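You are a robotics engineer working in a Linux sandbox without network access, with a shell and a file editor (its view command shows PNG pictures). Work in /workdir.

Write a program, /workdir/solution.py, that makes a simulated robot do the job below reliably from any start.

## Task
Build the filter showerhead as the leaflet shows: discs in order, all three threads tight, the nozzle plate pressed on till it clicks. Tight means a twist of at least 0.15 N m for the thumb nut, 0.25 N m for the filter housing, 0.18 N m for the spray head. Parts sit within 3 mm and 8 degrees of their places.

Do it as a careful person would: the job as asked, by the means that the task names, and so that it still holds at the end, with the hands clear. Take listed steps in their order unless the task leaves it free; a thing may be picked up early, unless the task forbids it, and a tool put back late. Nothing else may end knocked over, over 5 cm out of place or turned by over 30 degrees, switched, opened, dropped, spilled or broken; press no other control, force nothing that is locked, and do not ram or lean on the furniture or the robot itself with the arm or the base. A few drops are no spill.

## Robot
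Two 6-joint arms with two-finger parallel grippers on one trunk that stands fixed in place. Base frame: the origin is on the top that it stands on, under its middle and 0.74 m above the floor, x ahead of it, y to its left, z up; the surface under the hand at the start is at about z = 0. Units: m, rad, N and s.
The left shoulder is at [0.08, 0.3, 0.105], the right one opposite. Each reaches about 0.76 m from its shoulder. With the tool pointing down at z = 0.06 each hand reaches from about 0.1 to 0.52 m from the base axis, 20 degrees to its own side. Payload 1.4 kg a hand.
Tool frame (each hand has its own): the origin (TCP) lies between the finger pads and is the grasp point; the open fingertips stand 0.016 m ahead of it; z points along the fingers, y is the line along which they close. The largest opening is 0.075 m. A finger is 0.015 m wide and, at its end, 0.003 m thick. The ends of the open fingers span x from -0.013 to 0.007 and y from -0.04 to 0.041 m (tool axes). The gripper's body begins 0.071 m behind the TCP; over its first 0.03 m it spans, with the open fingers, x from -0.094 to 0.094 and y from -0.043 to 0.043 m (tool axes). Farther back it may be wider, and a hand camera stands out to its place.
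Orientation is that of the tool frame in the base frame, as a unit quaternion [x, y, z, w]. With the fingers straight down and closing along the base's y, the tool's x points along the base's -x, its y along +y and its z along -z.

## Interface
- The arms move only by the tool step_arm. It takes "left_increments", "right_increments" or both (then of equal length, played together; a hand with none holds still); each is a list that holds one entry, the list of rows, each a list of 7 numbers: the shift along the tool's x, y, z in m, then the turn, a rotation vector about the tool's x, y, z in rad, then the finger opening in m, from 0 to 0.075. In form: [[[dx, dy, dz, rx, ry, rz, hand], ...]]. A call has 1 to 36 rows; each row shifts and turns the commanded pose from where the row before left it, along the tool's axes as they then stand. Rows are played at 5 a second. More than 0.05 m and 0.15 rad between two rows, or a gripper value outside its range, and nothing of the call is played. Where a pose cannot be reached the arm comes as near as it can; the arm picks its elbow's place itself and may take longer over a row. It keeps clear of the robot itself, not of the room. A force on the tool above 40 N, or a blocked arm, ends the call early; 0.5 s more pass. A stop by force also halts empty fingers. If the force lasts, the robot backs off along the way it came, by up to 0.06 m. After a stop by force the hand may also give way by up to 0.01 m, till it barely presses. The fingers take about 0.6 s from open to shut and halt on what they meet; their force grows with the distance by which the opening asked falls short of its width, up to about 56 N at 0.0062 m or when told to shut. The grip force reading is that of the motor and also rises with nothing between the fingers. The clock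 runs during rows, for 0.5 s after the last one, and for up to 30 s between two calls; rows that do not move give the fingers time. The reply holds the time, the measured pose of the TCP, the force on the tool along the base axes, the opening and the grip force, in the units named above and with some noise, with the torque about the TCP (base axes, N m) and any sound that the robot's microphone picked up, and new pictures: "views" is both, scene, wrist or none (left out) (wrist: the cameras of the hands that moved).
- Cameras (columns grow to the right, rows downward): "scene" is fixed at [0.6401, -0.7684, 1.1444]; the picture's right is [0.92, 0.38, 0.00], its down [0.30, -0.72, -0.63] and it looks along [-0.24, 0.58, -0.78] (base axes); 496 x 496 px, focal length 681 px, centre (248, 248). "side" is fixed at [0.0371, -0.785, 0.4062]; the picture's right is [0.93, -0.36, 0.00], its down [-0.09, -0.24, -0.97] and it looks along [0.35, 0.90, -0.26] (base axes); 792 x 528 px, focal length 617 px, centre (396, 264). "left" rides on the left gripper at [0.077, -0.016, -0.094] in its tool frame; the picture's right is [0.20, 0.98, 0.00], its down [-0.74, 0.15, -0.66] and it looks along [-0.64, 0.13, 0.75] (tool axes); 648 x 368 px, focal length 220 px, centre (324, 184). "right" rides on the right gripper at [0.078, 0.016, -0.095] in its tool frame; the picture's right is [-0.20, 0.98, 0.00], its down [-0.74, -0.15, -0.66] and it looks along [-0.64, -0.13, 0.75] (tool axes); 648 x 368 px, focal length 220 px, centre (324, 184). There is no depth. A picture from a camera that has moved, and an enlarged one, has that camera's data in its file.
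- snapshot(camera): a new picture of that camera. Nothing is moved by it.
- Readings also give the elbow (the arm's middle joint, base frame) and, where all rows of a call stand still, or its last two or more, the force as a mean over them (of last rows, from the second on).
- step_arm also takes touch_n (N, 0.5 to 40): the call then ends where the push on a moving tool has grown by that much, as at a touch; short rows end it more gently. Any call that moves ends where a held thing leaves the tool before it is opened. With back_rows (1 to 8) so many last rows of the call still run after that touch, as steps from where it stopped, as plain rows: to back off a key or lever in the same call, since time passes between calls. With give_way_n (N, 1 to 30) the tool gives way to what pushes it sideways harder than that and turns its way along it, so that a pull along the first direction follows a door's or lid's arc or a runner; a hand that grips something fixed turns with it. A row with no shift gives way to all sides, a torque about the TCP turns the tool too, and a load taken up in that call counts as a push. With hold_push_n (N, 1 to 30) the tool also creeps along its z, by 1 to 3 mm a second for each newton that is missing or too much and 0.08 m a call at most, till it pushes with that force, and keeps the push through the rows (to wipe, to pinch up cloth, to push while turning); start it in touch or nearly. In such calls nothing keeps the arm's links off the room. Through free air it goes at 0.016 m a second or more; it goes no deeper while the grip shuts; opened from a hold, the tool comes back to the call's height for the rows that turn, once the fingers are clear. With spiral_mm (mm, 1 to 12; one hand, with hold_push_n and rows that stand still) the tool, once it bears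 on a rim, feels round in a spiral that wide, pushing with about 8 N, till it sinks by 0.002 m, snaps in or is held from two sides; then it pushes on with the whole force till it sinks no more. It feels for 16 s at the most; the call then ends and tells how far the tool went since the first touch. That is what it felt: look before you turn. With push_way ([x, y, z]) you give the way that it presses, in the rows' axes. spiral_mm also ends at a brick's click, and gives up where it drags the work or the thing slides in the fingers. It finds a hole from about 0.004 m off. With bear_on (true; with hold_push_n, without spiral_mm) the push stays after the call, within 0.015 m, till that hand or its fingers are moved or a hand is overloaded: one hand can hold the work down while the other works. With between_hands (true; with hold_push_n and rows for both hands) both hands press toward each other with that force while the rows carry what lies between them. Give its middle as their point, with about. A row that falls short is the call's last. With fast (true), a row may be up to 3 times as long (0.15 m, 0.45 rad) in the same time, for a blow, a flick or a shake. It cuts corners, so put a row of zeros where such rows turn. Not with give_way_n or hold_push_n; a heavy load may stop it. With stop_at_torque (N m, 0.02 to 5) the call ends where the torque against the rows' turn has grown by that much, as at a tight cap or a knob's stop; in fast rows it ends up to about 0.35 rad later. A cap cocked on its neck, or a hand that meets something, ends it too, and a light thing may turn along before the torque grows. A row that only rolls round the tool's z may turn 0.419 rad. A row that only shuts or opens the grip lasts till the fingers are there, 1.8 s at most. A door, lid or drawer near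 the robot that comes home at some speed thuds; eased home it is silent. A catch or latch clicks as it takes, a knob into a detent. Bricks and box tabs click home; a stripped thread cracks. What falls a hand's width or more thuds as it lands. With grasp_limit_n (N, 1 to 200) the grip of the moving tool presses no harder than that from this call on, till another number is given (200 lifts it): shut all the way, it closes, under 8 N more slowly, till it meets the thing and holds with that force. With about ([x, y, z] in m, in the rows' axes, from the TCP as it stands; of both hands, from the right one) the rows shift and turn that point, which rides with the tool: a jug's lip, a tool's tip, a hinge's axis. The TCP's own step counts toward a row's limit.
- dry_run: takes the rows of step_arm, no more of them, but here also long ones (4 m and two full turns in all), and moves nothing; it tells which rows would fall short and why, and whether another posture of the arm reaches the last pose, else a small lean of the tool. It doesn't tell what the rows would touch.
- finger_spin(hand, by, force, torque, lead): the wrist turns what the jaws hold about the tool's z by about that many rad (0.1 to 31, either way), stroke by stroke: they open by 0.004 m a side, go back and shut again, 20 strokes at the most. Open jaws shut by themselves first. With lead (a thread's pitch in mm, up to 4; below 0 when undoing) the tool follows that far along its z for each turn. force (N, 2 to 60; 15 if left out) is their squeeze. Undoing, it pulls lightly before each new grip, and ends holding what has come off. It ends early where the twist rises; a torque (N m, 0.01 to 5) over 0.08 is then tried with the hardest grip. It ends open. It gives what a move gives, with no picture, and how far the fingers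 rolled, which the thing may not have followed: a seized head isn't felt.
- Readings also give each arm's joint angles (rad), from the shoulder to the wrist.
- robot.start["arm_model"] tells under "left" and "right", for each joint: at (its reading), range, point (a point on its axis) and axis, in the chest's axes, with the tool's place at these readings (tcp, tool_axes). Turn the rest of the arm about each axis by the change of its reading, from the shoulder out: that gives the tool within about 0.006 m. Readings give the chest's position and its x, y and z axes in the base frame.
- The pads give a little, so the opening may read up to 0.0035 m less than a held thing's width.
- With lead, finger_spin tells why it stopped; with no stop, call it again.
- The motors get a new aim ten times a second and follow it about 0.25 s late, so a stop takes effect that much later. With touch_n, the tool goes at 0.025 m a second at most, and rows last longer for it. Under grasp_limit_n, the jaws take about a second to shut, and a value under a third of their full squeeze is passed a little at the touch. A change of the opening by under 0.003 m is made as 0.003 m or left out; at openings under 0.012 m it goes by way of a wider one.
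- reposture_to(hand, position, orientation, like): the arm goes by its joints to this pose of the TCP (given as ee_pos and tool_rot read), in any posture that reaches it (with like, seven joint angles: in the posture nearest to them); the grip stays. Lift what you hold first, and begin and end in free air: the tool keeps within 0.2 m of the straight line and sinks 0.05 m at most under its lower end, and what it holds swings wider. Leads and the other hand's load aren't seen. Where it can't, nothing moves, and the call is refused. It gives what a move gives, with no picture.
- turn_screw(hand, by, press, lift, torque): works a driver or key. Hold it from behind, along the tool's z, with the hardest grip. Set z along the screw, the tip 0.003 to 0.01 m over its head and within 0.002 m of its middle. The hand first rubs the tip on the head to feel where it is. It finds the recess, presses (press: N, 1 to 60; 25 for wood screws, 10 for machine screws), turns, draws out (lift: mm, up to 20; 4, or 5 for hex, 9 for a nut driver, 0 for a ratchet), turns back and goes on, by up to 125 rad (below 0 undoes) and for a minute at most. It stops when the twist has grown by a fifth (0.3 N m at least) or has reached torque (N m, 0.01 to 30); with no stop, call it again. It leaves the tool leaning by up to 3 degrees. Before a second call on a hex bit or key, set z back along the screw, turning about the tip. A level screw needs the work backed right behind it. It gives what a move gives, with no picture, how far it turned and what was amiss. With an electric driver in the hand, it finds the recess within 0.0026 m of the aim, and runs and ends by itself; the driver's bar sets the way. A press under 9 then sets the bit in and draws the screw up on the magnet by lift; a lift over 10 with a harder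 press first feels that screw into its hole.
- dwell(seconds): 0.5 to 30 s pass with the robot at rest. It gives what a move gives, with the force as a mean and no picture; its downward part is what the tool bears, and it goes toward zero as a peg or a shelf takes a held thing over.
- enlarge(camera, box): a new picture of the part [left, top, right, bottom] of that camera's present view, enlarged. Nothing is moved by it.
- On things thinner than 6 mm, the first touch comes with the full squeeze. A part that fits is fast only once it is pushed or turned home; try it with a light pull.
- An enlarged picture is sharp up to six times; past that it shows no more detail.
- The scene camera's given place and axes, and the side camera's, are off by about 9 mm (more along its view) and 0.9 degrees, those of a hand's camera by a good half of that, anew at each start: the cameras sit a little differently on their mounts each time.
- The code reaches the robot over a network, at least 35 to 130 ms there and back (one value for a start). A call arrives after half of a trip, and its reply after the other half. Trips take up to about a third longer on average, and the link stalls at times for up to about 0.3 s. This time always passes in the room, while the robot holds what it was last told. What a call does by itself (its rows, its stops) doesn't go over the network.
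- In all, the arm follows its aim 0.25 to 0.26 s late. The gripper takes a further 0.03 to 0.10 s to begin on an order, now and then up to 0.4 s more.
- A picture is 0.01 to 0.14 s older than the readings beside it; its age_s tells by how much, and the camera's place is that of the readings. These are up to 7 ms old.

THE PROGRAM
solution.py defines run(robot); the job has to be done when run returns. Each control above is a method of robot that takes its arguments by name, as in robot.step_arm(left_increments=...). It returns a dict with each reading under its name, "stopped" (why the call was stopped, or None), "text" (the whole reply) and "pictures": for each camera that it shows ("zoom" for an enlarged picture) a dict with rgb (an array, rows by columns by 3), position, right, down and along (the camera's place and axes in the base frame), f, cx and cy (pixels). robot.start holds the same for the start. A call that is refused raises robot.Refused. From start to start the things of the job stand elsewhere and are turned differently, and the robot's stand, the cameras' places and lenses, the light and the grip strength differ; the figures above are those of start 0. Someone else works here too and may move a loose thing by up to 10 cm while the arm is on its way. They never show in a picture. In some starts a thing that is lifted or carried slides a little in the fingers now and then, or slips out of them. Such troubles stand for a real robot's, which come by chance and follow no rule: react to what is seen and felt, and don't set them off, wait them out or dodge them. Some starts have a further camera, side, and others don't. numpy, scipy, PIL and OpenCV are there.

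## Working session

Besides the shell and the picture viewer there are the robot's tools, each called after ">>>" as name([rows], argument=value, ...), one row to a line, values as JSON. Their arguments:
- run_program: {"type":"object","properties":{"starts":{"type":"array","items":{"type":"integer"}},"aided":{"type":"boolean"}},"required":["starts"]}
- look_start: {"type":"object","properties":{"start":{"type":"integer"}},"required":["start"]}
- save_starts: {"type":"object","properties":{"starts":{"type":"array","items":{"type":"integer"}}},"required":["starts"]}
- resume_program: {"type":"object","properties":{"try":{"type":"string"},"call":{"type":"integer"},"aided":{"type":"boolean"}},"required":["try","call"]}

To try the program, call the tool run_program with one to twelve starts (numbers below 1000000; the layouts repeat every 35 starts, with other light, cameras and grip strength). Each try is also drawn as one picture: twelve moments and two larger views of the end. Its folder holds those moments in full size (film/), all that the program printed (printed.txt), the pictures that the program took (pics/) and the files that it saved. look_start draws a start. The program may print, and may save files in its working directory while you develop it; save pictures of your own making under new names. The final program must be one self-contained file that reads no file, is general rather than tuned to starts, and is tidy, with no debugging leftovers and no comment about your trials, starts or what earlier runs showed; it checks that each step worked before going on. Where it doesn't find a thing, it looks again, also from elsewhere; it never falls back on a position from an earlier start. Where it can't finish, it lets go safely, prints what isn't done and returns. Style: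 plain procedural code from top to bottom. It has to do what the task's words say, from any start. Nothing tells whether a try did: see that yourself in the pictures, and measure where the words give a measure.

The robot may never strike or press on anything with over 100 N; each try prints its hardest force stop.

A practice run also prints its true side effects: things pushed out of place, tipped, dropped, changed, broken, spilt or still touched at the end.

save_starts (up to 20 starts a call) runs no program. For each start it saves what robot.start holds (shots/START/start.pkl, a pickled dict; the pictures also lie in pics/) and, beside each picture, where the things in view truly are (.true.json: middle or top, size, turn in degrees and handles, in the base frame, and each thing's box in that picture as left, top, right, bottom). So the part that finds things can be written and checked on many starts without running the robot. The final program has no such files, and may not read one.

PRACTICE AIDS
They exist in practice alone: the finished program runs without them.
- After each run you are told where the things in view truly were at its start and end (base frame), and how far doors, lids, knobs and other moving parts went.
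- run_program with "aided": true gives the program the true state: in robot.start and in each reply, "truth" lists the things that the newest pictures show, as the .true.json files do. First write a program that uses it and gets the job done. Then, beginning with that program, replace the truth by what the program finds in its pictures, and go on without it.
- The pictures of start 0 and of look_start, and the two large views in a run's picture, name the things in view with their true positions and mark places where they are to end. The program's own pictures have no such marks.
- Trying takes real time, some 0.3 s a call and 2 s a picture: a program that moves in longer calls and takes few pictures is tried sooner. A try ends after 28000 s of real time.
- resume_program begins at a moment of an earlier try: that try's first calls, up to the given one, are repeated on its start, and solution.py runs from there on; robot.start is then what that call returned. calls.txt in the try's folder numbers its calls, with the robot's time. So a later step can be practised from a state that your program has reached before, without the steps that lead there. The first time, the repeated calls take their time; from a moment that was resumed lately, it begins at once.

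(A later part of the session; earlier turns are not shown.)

View /workdir/pics/m.png

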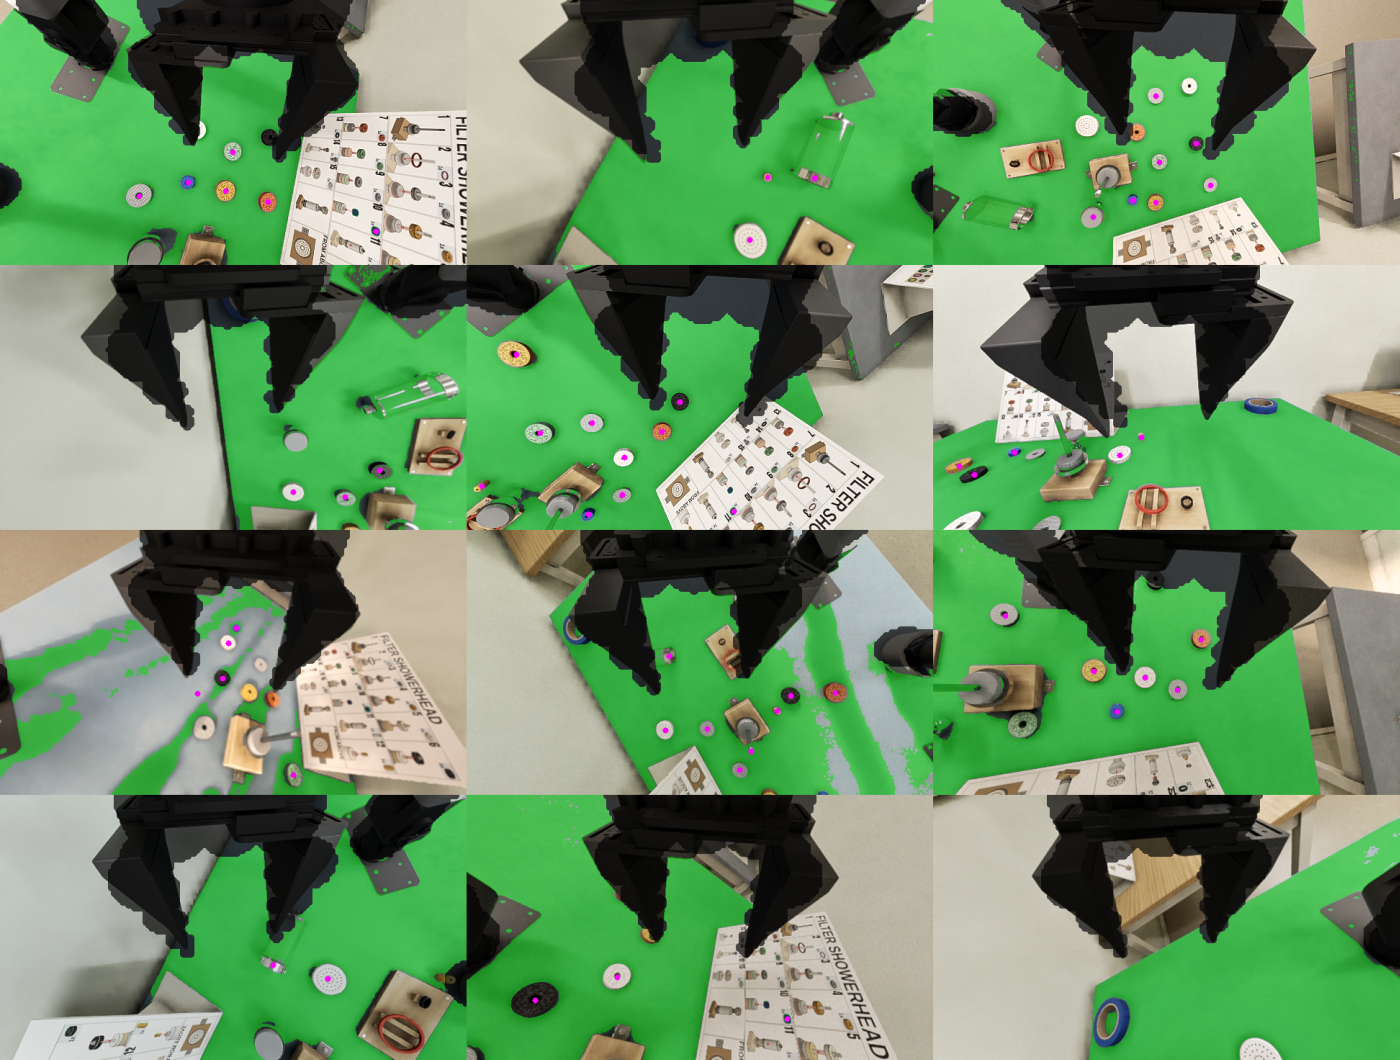

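```bash
cd /workdir && ls && wc -l src/* && cat src/a_arm.py src/b_move.py
```

```text
T0.pkl
V13.pkl
W.pkl
a1.py
a2.py
a3.py
a4.py
a5.py
a6.py
a7.py
a8.py
a9.py
cal1.py
cal2.py
cal3.py
cal4.py
e1.py
e2.py
e3.py
e4.py
e5.py
e6.py
e7.py
e8.py
e9.py
err0.pkl
err13.pkl
err20.pkl
err8.pkl
explib.py
geo1.py
kin.py
lib0.py
mk.sh
off.py
pics
plan.py
runs
shots
solution.py
src
start0
tools.py
vis.py
x0.py
  172 src/a_arm.py
   80 src/b_move.py
   98 src/c_plan.py
   63 src/d_see.py
   50 src/dev.py
   91 src/e_match.py
   69 src/f_colour.py
  623 total
import cv2
import numpy as np
from scipy.optimize import least_squares
from scipy.spatial.transform import Rotation

SIDE = {"left": 1, "right": -1}
OTHER = {"left": "right", "right": "left"}
UP = np.array([0.0, 0.0, 1.0])
WIDE = 0.075

# The six joints of an arm: their ranges, the lag that friction gives them, and a raised resting posture.
LOW = np.array([-2.583, -0.9, 0.7, -1.536, -1.536, -2.059])
HIGH = np.array([3.019, 2.059, 3.054, 1.536, 1.536, 2.059])
LAG = np.array([0.004, 0.009, 0.010, 0.009, 0.006, 0.007])
REST = np.array([0.0, -0.55, 1.75, 1.3, 0.0, 0.0])
AXES = (2, 1, 1, 1, 0, 2)
LINKS = np.array([[0.02, 0, 0], [0, 0, 0.264], [-0.06, 0, 0.245], [0, 0, 0.074], [0, 0, 0], [0.044, 0, 0.1663]])
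MAST = np.array([(0, 0, 0.01, 0.055)] + [(-0.3 * max(z - 0.1, 0), 0, z, 0.04) for z in np.arange(0.06, 0.7, 0.04)])

# What makes an arm differ from its readings: joint zeros, joint sag per N m, shift and turn of its foot,
# shift and turn of its camera. The usual value and the spread of each.
ZERO, SAG, FOOT, LEAN, MOUNT, SKEW = slice(0, 6), slice(6, 12), slice(12, 15), slice(15, 18), slice(18, 21), slice(21, 24)
USUAL = np.r_[np.zeros(6), 0, 0.001, 0.002, 0.007, 0.007, 0, np.zeros(4), -0.008, 0, np.zeros(6)]
SPREAD = np.r_[0.015, 0.02, 0.02, 0.06, 0.035, 0.035, 1e-6, 0.001, 0.002, 0.003, 0.003, 1e-6,
               [0.015] * 3, [0.006] * 3, [0.007] * 3, [0.008] * 3]

state = {}
errors = {}
aim = {}
opening = {}
load = {}


class Trouble(Exception):
    """A step that did not work."""


# ---------------------------------------------------------------- geometry

def norm(v):
    return np.linalg.norm(v, axis=-1)


def unit(v):
    return v / (norm(v)[..., None] + 1e-12)


def rot(vector):
    return Rotation.from_rotvec(vector).as_matrix()


def rotvec(matrix):
    return Rotation.from_matrix(matrix).as_rotvec()


def turn(axis, angle):
    """Turns about the x, y or z axis, for one angle or an array of them."""
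    angle = np.asarray(angle, float)
    matrix = np.zeros(angle.shape + (3, 3))
    i, j = (axis + 1) % 3, (axis + 2) % 3
    matrix[..., axis, axis] = 1
    matrix[..., i, i] = matrix[..., j, j] = np.cos(angle)
    matrix[..., j, i] = np.sin(angle)
    matrix[..., i, j] = -np.sin(angle)
    return matrix


def apply(matrix, vector):
    return (matrix @ np.asarray(vector)[..., None])[..., 0]


def tool_axes(heading, tilt):
    """The fingers close level; they point down at tilt 0 and rise toward the heading."""
    return turn(2, heading) @ turn(1, np.pi - np.asarray(tilt))


def foot(hand):
    return np.array([0.06, 0.3 * SIDE[hand], 0.105])


def bearing(hand, point):
    way = point - foot(hand)
    return np.arctan2(way[1], way[0])


# ---------------------------------------------------------------- the arms

def chain(hand, q):
    """The places of the joints followed by the TCP, and the axes of each link."""
    points, frames = [np.broadcast_to(foot(hand), q.shape[:-1] + (3,))], [np.eye(3)]
    for j in range(6):
        frames.append(frames[-1] @ turn(AXES[j], q[..., j]))
        points.append(points[-1] + frames[-1] @ LINKS[j])
    return points, frames[1:]


def forward(hand, q):
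    points, frames = chain(hand, q)
    return points[6], frames[5]


def inverse(hand, p, axes):
    """Joint angles for tool poses; the elbow comes out straight where they are too far."""
    wrist = p - axes @ LINKS[5] - foot(hand)
    swing = np.arctan2(wrist[..., 1], wrist[..., 0])
    local = turn(2, -swing) @ axes
    pitch = (np.arctan2(local[..., 0, 2], local[..., 2, 2]) + 1) % (2 * np.pi) - 1
    out = norm(wrist[..., :2]) - 0.02 - 0.074 * np.sin(pitch)
    up = wrist[..., 2] - 0.074 * np.cos(pitch)
    a, b = 0.264, norm(LINKS[2])
    bend = np.arccos(np.clip((out ** 2 + up ** 2 - a * a - b * b) / (2 * a * b), -1, 1))
    shoulder = np.arctan2(out, up) - np.arctan2(b * np.sin(bend), a + b * np.cos(bend))
    elbow = bend + np.arctan2(0.06, 0.245)
    return np.stack([swing, shoulder, elbow, pitch - shoulder - elbow, -np.arcsin(np.clip(local[..., 1, 2], -1, 1)),
                     np.arctan2(local[..., 1, 0], local[..., 1, 1])], -1)


def weight_torque(hand, q):
    """The torque that the arm's own weight puts on each joint."""
    points, frames = chain(hand, q)
    masses = [(1, 1.47, (points[1] + points[2]) / 2), (2, 0.98, (points[2] + points[3]) / 2),
              (3, 0.47, (points[3] + points[4]) / 2), (5, 0.9, points[4] + 0.053 * frames[5][..., 2])]
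    torque = np.zeros(q.shape)
    for j in range(1, 5):
        lever = sum(mass * (middle - points[j]) for link, mass, middle in masses if link >= j)
        axis = frames[j][..., AXES[j]]
        torque[..., j] = 9.81 * (lever[..., 0] * axis[..., 1] - lever[..., 1] * axis[..., 0])
    return torque


def true_joints(hand, q, e):
    return q + e[ZERO] + e[SAG] * weight_torque(hand, q)


def true_pose(hand, q, e=None):
    """Where the tool really is at these joint readings."""
    e = errors[hand] if e is None else e
    p, axes = forward(hand, true_joints(hand, q, e))
    lean = rot(e[LEAN])
    return foot(hand) + e[FOOT] + (p - foot(hand)) @ lean.T, lean @ axes


def joints_for(hand, p, axes):
    """The joint readings at which the tool really is at this pose."""
    e = errors[hand]
    lean = rot(e[LEAN])
    q = inverse(hand, foot(hand) + (p - foot(hand) - e[FOOT]) @ lean, lean.T @ axes) - e[ZERO]
    return q - e[SAG] * weight_torque(hand, q)


def slack(q):
    """How far the joints are from the ends of their ranges."""
    return np.minimum(q - LOW, HIGH - q).min(-1)


def reading(hand, name):
    return np.array(state["reply"][f"{hand}_{name}"])


def joints(hand):
    j, s = reading(hand, "joint angles"), SIDE[hand]
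    q = np.array([-s * j[0], j[1], j[3], j[4], -s * (j[5] - np.pi / 2), -s * j[6]])
    fine = inverse(hand, reading(hand, "ee_pos"), forward(hand, q)[1])
    return fine if np.abs(fine - q).max() < 0.01 else q


def pose(hand):
    return true_pose(hand, joints(hand))


def width(hand):
    return float(reading(hand, "gripper_width"))


# ---------------------------------------------------------------- moving

def command(name, **arguments):
    reply = getattr(state["robot"], name)(**arguments)
    if "left_ee_pos" in reply:
        state["reply"] = reply
    return reply


def rows_to(hand, p, axes, least=1):
    """Rows that take the commanded pose to this one, rounded as the robot rounds them."""
    p0, axes0 = aim[hand]
    count = max(least, int(norm(p - p0) / 0.048) + 1, int(norm(rotvec(axes0.T @ axes)) / 0.145) + 1)
    rows = []
    for left in range(count, 0, -1):
        shift, spin = np.round((p - p0) @ axes0 / left, 4), np.round(rotvec(axes0.T @ axes) / left, 4)
        p0, axes0 = p0 + axes0 @ shift, axes0 @ rot(spin)
        rows.append([*shift.tolist(), *spin.tolist(), opening[hand]])
    aim[hand] = p0, axes0
    return rows


def still(hand, count):
    return [[0.0] * 6 + [opening[hand]]] * count


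def send(hand, rows, **options):
    """Plays rows and tells whether they ran to their end."""
    for first in range(0, len(rows), 36):
        reply = command("step_arm", **{f"{hand}_increments": [rows[first:first + 36]]}, **options)
        if reply["stopped"] or "out of reach" in reply["text"] or "commanded pose" in reply["text"]:
            aim[hand] = forward(hand, joints(hand))
            return False
    return True


def follow(hand, path, rest=0, **options):
    """Goes through these joint readings, one row each, leading every joint by its lag."""
    path = np.vstack([joints(hand), path])
    lead, rows = inverse(hand, *aim[hand]) - path[0], []
    for before, q in zip(path, path[1:]):
        lead = np.clip(lead + 4 * (q - before), -LAG, LAG)
        rows += rows_to(hand, *forward(hand, q + lead))
    return send(hand, rows + still(hand, rest), **options)


def settle(hand, p, axes, tolerance=0.0006, tries=8):
    """Nudges the joints through their friction till the tool is at this pose."""
    goal = joints_for(hand, p, axes)
    for _ in range(tries):
        at, turned = pose(hand)
        if norm((at - p) * [1, 1, 0.6]) < tolerance and norm(rotvec(turned.T @ axes)) < 0.015:
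            return True
        miss = goal - joints(hand)
        way = np.sign(miss)
        lead = inverse(hand, *aim[hand]) - joints(hand)
        push = np.where(np.abs(miss) > 0.001, way * np.maximum(way * lead, 0.7 * LAG) + miss, 0.6 * lead)
        if not send(hand, rows_to(hand, *forward(hand, joints(hand) + np.clip(push, -0.04, 0.04))) + still(hand, 1)):
            return False
    return False


def line(start, end, step):
    """Tool poses at even steps along a straight line."""
    spin = rotvec(start[1].T @ end[1])
    count = int(max(norm(end[0] - start[0]) / step, norm(spin) / (5 * step))) + 1
    part = np.arange(1, count + 1)[:, None] / count
    return start[0] + part * (end[0] - start[0]), start[1] @ rot(part * spin)


def glide(hand, p, axes, step=0.012, **options):
    """Moves the tool along a straight line."""
    return follow(hand, joints_for(hand, *line(pose(hand), (p, axes), step)), **options)


def fingers(hand, to, force=None):
    opening[hand] = round(float(np.clip(to, 0, WIDE)), 4)
    send(hand, still(hand, 2), **({"grasp_limit_n": force} if force else {}))
```

```bash
cd /workdir && cat src/c_plan.py src/d_see.py src/e_match.py src/f_colour.py
```

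```text
# ---------------------------------------------------------------- keeping clear of things

def hand_balls(hand, gap):
    """Balls (x, y, z, radius) that cover the fingers, the gripper and its camera, in tool axes."""
    balls = []
    for s in (1, -1):
        for z, xs, out, radius in ((0.011, (0.002, -0.008), 0.0, 0.005), (-0.005, (0.001, -0.018), 0.004, 0.007),
                                   (-0.025, (-0.002, -0.02, -0.035), 0.008, 0.01),
                                   (-0.048, (-0.005, -0.03, -0.055, -0.078, -0.095), 0.011, 0.014)):
            balls += [(x, s * (gap / 2 + out), z, radius) for x in xs]
    balls += [(x, y, -0.076, 0.019) for x in (-0.012, -0.047, -0.083) for y in (-0.027, 0, 0.027)]
    balls += [(-0.044, 0, z, 0.036) for z in (-0.1, -0.135, -0.17)]
    balls += [(x, -0.14 * SIDE[hand] * (x + 0.044), -0.105, radius)
              for x, radius in ((0, 0.013), (0.025, 0.013), (0.05, 0.013), (0.085, 0.022))]
    return np.array(balls)


def arm_balls(hand, q, gap, carried=()):
    """Middles and radii of balls that cover an arm (the first ten), its hand and what it carries."""
    points, frames = chain(hand, true_joints(hand, q, errors[hand]))
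    knee = points[2] + frames[2] @ [-0.06, 0, 0.03]
    arm = [points[1] + part * (points[2] - points[1]) for part in (0.3, 0.55, 0.8, 1)]
    arm += [knee + part * (points[3] - knee) for part in (0, 0.25, 0.5, 0.75, 1)]
    arm.append(points[4] + frames[3] @ [-0.06, 0, 0])
    balls = np.vstack([hand_balls(hand, gap), *carried])
    middles = np.concatenate([np.stack(arm, -2), points[6][..., None, :] + balls[:, :3] @ np.swapaxes(frames[5], -1, -2)], -2)
    return foot(hand) + errors[hand][FOOT] + (middles - foot(hand)) @ rot(errors[hand][LEAN]).T, np.r_[[0.045] * 9, 0.04, balls[:, 3]]


def clearance(hand, q, posts, gap=WIDE, carried=(), table=True):
    """The least room between an arm and the table, upright cylinders (x, y, radius, top) and the robot."""
    middles, radii = arm_balls(hand, q, gap, carried)
    across = norm(middles[..., None, :2] - posts[:, :2]) - posts[:, 2]
    above = middles[..., None, 2] - posts[:, 3]
    room = np.where((across > 0) & (above > 0), np.hypot(across, above), np.maximum(across, above)).min(-1)
    if table:
        room = np.minimum(room, middles[..., 2])
    others, sizes = arm_balls(OTHER[hand], joints(OTHER[hand]), opening[OTHER[hand]], load[OTHER[hand]])
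    fixed = np.vstack([np.c_[others, sizes + 0.012], MAST, [(*foot(OTHER[hand])[:2], z, 0.07) for z in (0.02, 0.09)]])
    room = np.minimum(room, (norm(middles[..., None, :] - fixed[:, :3]) - fixed[:, 3]).min(-1))
    own = np.concatenate([middles[..., :3, :], np.broadcast_to(foot(hand) - [[0, 0, 0.08], [0, 0, 0.01]], q.shape[:-1] + (2, 3))], -2)
    room[..., 10:] = np.minimum(room[..., 10:], norm(middles[..., 10:, None, :] - own[..., None, :, :]).min(-1) - 0.06)
    return (room - radii).min(-1)


def route(a, b, room):
    """Joint postures from a to b with free straight moves between them; None if none is found."""
    ends = np.array([a, b])
    tight = room(ends) - 0.003

    def free(x, y):
        q = np.linspace(x, y, int(np.abs(y - x).max() / 0.04) + 3)
        need = np.minimum(0.025, (tight + 0.06 * np.abs(q[:, None] - ends).max(-1)).min(-1))
        return (room(q) > need).all()

    if free(a, b):
        return [a, b]
    dice, trees = np.random.RandomState(1), [[[a]], [[b]]]
    for count in range(900):
        tree, rest = trees[count % 2], trees[1 - count % 2]
        middle = a + (b - a) * dice.rand()
        wish = np.clip(middle + 0.4 * dice.rand() * (REST - middle) * [0, 1, 1, 1, 0, 0] + 0.4 * dice.randn(6), LOW + 0.08, HIGH - 0.08)
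        branch = min(tree, key=lambda path: np.abs(path[-1] - wish).sum())
        q = branch[-1] + (wish - branch[-1]) * min(1, dice.choice([0.2, 0.6]) / np.abs(wish - branch[-1]).max())
        if not free(branch[-1], q):
            continue
        tree.append(branch + [q])
        meeting = min(rest, key=lambda path: np.abs(path[-1] - q).sum())
        if free(meeting[-1], q):
            path = (tree[-1] + meeting[::-1])[::1 - 2 * (count % 2)]
            short, i = [a], 0
            while i < len(path) - 1:
                i = next(j for j in range(len(path) - 1, i, -1) if j == i + 1 or free(path[i], path[j]))
                short.append(path[i])
            return short
    return None


def travel(hand, q):
    """Takes an arm to a posture on a way that touches nothing."""
    for _ in range(3):
        posts = obstacles()
        corners = route(joints(hand), q, lambda x: clearance(hand, x, posts, opening[hand], load[hand]))
        if corners is None:
            raise Trouble(f"no free way for the {hand} arm")
        path = []
        for a, b in zip(corners, corners[1:]):
            p, axes = forward(hand, np.linspace(a, b, 11))
            spin = norm(rotvec(np.swapaxes(axes[:-1], 1, 2) @ axes[1:])).max()
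            count = int(10 * max(norm(np.diff(p, axis=0)).max() / 0.038, spin / 0.12, np.abs(b - a).max() / 1.5)) + 1
            part = np.r_[0.4, np.arange(1, count), count - 0.4, count] / count if count > 1 else np.array([0.5, 1])
            path += list(a + part[:, None] * (b - a))
        if follow(hand, path, rest=1) and np.abs(joints(hand) - q).max() < 0.05:
            return
        aim[hand] = forward(hand, joints(hand))
    raise Trouble(f"the {hand} arm was stopped on its way")


# ---------------------------------------------------------------- pictures

def camera_axes(picture):
    return Rotation.from_matrix(np.array([picture["right"], picture["down"], picture["along"]]).T).as_matrix()


def camera_at(hand, p, axes, e=None):
    """The place and axes of a hand's camera for a tool pose."""
    e = errors[hand] if e is None else e
    offset, mounted = state["mount"][hand]
    return p + axes @ (offset + e[MOUNT]), axes @ rot(e[SKEW]) @ mounted


def view_of(hand, picture):
    """A hand camera's picture, with the joint readings at which it was taken."""
    return placed({"hand": hand, "q": joints(hand), "gap": width(hand), "other": joints(OTHER[hand]),
                   "rgb": np.asarray(picture["rgb"]),
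                   "f": picture["f"], "c": np.array([picture["cx"], picture["cy"]]) - 0.5})


def placed(view):
    """Sets where the camera really was, by the present knowledge of the arm."""
    view["p"], view["R"] = camera_at(view["hand"], *true_pose(view["hand"], view["q"]))
    return view


def project(view, points):
    local = (points - view["p"]) @ view["R"]
    return view["c"] + view["f"] * local[..., :2] / np.maximum(local[..., 2:], 1e-3)


def rays(view, pixels):
    flat = (np.asarray(pixels) - view["c"]) / view["f"]
    return unit(np.concatenate([flat, np.ones(flat.shape[:-1] + (1,))], -1) @ view["R"].T)


def snapshot(hand):
    return view_of(hand, command("snapshot", camera=hand)["pictures"][hand])


def close_up(hand, point, radius):
    """An enlarged picture of what lies within a radius of a point."""
    f, size = state["lens"][hand]
    p, axes = camera_at(hand, *pose(hand))
    local = (point - p) @ axes
    depth = max(local[2], 0.03)
    half = np.clip(f * radius * norm(local) / depth ** 2, size[1] / 12, size[1] / 2) * size / size[1]
    corner = np.clip(size / 2 + f * local[:2] / depth - half, 0, size - 2 * half)
    box = [int(v) for v in (*corner, *(corner + 2 * half))]
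    return view_of(hand, command("enlarge", camera=hand, box=box)["pictures"]["zoom"])


def begin(robot):
    """Takes in the robot's first readings."""
    state.update(robot=robot, reply=robot.start, mount={}, lens={})
    for hand in SIDE:
        errors[hand], opening[hand], load[hand] = USUAL.copy(), WIDE, ()
        aim[hand] = p, axes = forward(hand, joints(hand))
        picture = robot.start["pictures"][hand]
        state["mount"][hand] = (np.array(picture["position"]) - p) @ axes, axes.T @ camera_axes(picture)
        state["lens"][hand] = picture["f"], np.array(np.shape(picture["rgb"])[1::-1])


# ---------------------------------------------------------------- matching outlines of round things

def frame(axis):
    """Axes whose z is the given one."""
    x = unit(np.cross([0, 1, 0] if abs(axis[1]) < 0.9 else [1, 0, 0], axis))
    return np.array([x, np.cross(axis, x), axis]).T


def hidden(shape, points, eye):
    """Which points the round body with this profile (radius, height) hides from the eye."""
    a, b = shape[:-1], shape[1:]
    way, far = unit(eye - points), norm(eye - points)[:, None]
    x, y, z, dx, dy, dz = (column[:, None] for column in (*points.T, *way.T))
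    flat = np.abs(b[:, 1] - a[:, 1]) < 1e-6
    with np.errstate(all="ignore"):
        t = (a[flat, 1] - z) / dz
        r = np.hypot(x + t * dx, y + t * dy)
        covered = ((t > 0.0007) & (t < far) & ((r - a[flat, 0]) * (r - b[flat, 0]) < 0)).any(1)
        a, b = a[~flat], b[~flat]
        slope = (b[:, 0] - a[:, 0]) / (b[:, 1] - a[:, 1])
        r, dr = a[:, 0] - 2e-5 + slope * (z - a[:, 1]), slope * dz
        square, linear = dx * dx + dy * dy - dr * dr, x * dx + y * dy - r * dr
        root = np.sqrt(linear * linear - square * (x * x + y * y - r * r))
        for t in ((root - linear) / square, (-root - linear) / square):
            covered |= ((t > 0.0007) & (t < far) & ((z + t * dz - a[:, 1]) * (z + t * dz - b[:, 1]) < 0)).any(1)
    return covered


def outline(shape, eye, gap):
    """Points on the visible rims and flanks of a round body, and the way the line runs at each."""
    points, ways = [], []
    for r, z, sharp in shape:
        if sharp:
            angle = np.linspace(0, 2 * np.pi, max(16, int(2 * np.pi * r / gap)), endpoint=False)
            points.append(np.c_[r * np.cos(angle), r * np.sin(angle), 0 * angle + z])
            ways.append(np.c_[-np.sin(angle), np.cos(angle), 0 * angle])
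    for (r0, z0, _), (r1, z1, _) in zip(shape, shape[1:]):
        cosine = (r0 + (r1 - r0) * (eye[2] - z0) / (z1 - z0)) / norm(eye[:2]) if z1 - z0 > 0.0012 else 1
        if abs(cosine) < 1:
            count = max(2, int((z1 - z0) / gap))
            for angle in np.arctan2(eye[1], eye[0]) + np.array([1, -1]) * np.arccos(cosine):
                a, b = (np.array([r * np.cos(angle), r * np.sin(angle), z]) for r, z in ((r0, z0), (r1, z1)))
                points.append(a + (np.arange(count)[:, None] + 0.5) / count * (b - a))
                ways.append(np.tile(unit(b - a), (count, 1)))
    points, ways = np.vstack(points), np.vstack(ways)
    seen = ~hidden(shape, points, eye)
    return points[seen], ways[seen]


def inside(view, pixels, border=3):
    return ((pixels > border) & (pixels < np.array(view["rgb"].shape[1::-1]) - 1 - border)).all(-1)


def contour(view, shape, p, axis):
    """The outline of a round body at a pose: its points from p, and their normals in the picture."""
    axes = frame(axis)
    eye = (view["p"] - p) @ axes
    points, ways = outline(shape, eye, max(2.5 * norm(eye) / view["f"], 0.0006))
    points, ways = points @ axes.T, ways @ axes.T
    pixels = project(view, p + points)
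    along = unit(project(view, p + points + 1e-4 * ways) - pixels)
    seen = inside(view, pixels)
    return points[seen], np.c_[along[:, 1], -along[:, 0]][seen]


def sample(image, pixels, how=cv2.INTER_LINEAR):
    grid = pixels.reshape(-1, pixels.shape[-2], 2).astype(np.float32)
    values = cv2.remap(image, grid, None, how, borderMode=cv2.BORDER_REPLICATE)
    return values.reshape(pixels.shape[:-1] + image.shape[2:])


def soft(view):
    if "soft" not in view:
        view["soft"] = cv2.GaussianBlur(np.sqrt(view["rgb"].astype(np.float32) / 255), (0, 0), 0.7)
    return view["soft"]


def edges(view, pixels, normals, reach):
    """The clearest edge near each pixel along its normal, and how much to trust it."""
    steps = np.arange(-reach - 1, reach + 1.01, 0.5)
    across = pixels[:, None] + steps[:, None] * normals[:, None]
    along = np.c_[-normals[:, 1], normals[:, 0]][:, None]
    strip = sum(sample(soft(view), across + k * along, cv2.INTER_CUBIC) for k in (-1.5, 0, 1.5)) / 3
    slope = norm(np.gradient(strip, 0.5, axis=1))
    peaks = (slope[:, 1:-1] >= slope[:, :-2]) & (slope[:, 1:-1] > slope[:, 2:])
    best = (peaks * np.sqrt(slope[:, 1:-1]) * np.exp(-0.5 * (steps[1:-1] / reach) ** 2)).argmax(1) + 1
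    a, b, c = (slope[np.arange(len(pixels)), best + k] for k in (-1, 0, 1))
    offset = np.where(peaks.any(1), steps[best] + 0.25 * (a - c) / np.minimum(a - 2 * b + c, -1e-9), 0)
    return pixels + offset[:, None] * normals, peaks.any(1) * np.clip(b / 0.03, 0, 1)


# ---------------------------------------------------------------- colours

def pixel_grid(view, step):
    rows, columns = view["rgb"].shape[:2]
    return np.stack(np.meshgrid(np.arange(step // 2, columns, step), np.arange(step // 2, rows, step)), -1)


def on_level(view, pixels, z):
    """Where the rays through these pixels meet a level plane."""
    way = rays(view, pixels)
    return view["p"] + way * ((z - view["p"][2]) / np.minimum(way[..., 2:], -1e-3))


def open_view(view):
    """A mask of the pixels in which the robot itself does not show."""
    if "open" not in view:
        hand = view["hand"]
        own, own_size = arm_balls(hand, view["q"], view["gap"])
        other, other_size = arm_balls(OTHER[hand], view["other"], WIDE)
        ahead = np.r_[:10, 10 + np.flatnonzero(hand_balls(hand, WIDE)[:, 2] > -0.09)]
        middles = np.vstack([own[ahead], other, MAST[:, :3], [foot(h) - [0, 0, z] for h in SIDE for z in (0, 0.06)]]) - view["p"]
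        radii = np.r_[own_size[ahead], other_size, 0.8 * MAST[:, 3], [0.04] * 4]
        along = rays(view, pixel_grid(view, 4)) @ middles.T
        met = ((along > 0) & (norm(middles) ** 2 - along ** 2 < radii ** 2)).any(-1)
        view["open"] = cv2.resize(1 - met.astype(np.float32), view["rgb"].shape[1::-1]) > 0.9
    return view["open"]


def tint(view):
    """Each pixel's lightness, redness and yellowness as logarithms, counted from the table's own colour."""
    if "tint" not in view:
        r, g, b = np.moveaxis(np.log(cv2.GaussianBlur(view["rgb"].astype(np.float32), (0, 0), 0.8) + 10), -1, 0)
        logs = np.dstack([(r + g + b) / 3, r - g, g - b])
        some = logs[4::8, 4::8].reshape(-1, 3)
        ground = on_level(view, pixel_grid(view, 8), 0).reshape(-1, 3)
        some = some[(norm(ground[:, :2] - [0.3, 0]) < 0.6) & (some[:, 0] > 4.2) & (some[:, 1] + some[:, 2] < -0.1)]
        if len(some) > 200:
            votes = (norm(some[::10, None, 1:] - some[::3, 1:]) < 0.03).sum(1)
            table = some[norm(some[:, 1:] - some[::10][votes.argmax(), 1:]) < 0.04]
            state["table", view["hand"]] = np.median(table, 0)
        view["tint"] = logs - state["table", view["hand"]].astype(np.float32)
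    return view["tint"]


def table_mask(view):
    """The pixels that show the bare table, in light or shade."""
    t = tint(view)
    shade = np.clip(-t[..., 0], 0, 0.6)
    return (norm(t[..., 1:]) < 0.09 + 0.15 * shade) & (t[..., 0] > -0.75) & (t[..., 0] < 0.3) & open_view(view)


def blobs(view):
    """The middles and colours of the round patches that the table surrounds."""
    t = tint(view)
    things = cv2.morphologyEx(((norm(t[..., 1:]) > 0.15) | (t[..., 0] < -0.75) | ~open_view(view)).astype(np.uint8),
                              cv2.MORPH_OPEN, np.ones((3, 3), np.uint8))
    found = []
    for border in cv2.findContours(things, cv2.RETR_LIST, cv2.CHAIN_APPROX_NONE)[0]:
        pixels = border[:, 0]
        if len(pixels) < 20 or not inside(view, pixels, 1).all() or not open_view(view)[pixels[:, 1], pixels[:, 0]].all():
            continue
        (_, radius), middle = cv2.minEnclosingCircle(on_level(view, pixels, 0.007)[:, :2].astype(np.float32)), pixels.mean(0)
        area, hull = cv2.contourArea(border), cv2.contourArea(cv2.convexHull(border))
        ring = (middle + 0.7 * (pixels - middle)).astype(int)
        if 0.005 < radius < 0.05 and area > 0.9 * hull and things[ring[:, 1], ring[:, 0]].mean() > 0.8:
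            found.append((middle, np.median(t[ring[:, 1], ring[:, 0]], 0), radius))
    return found
```

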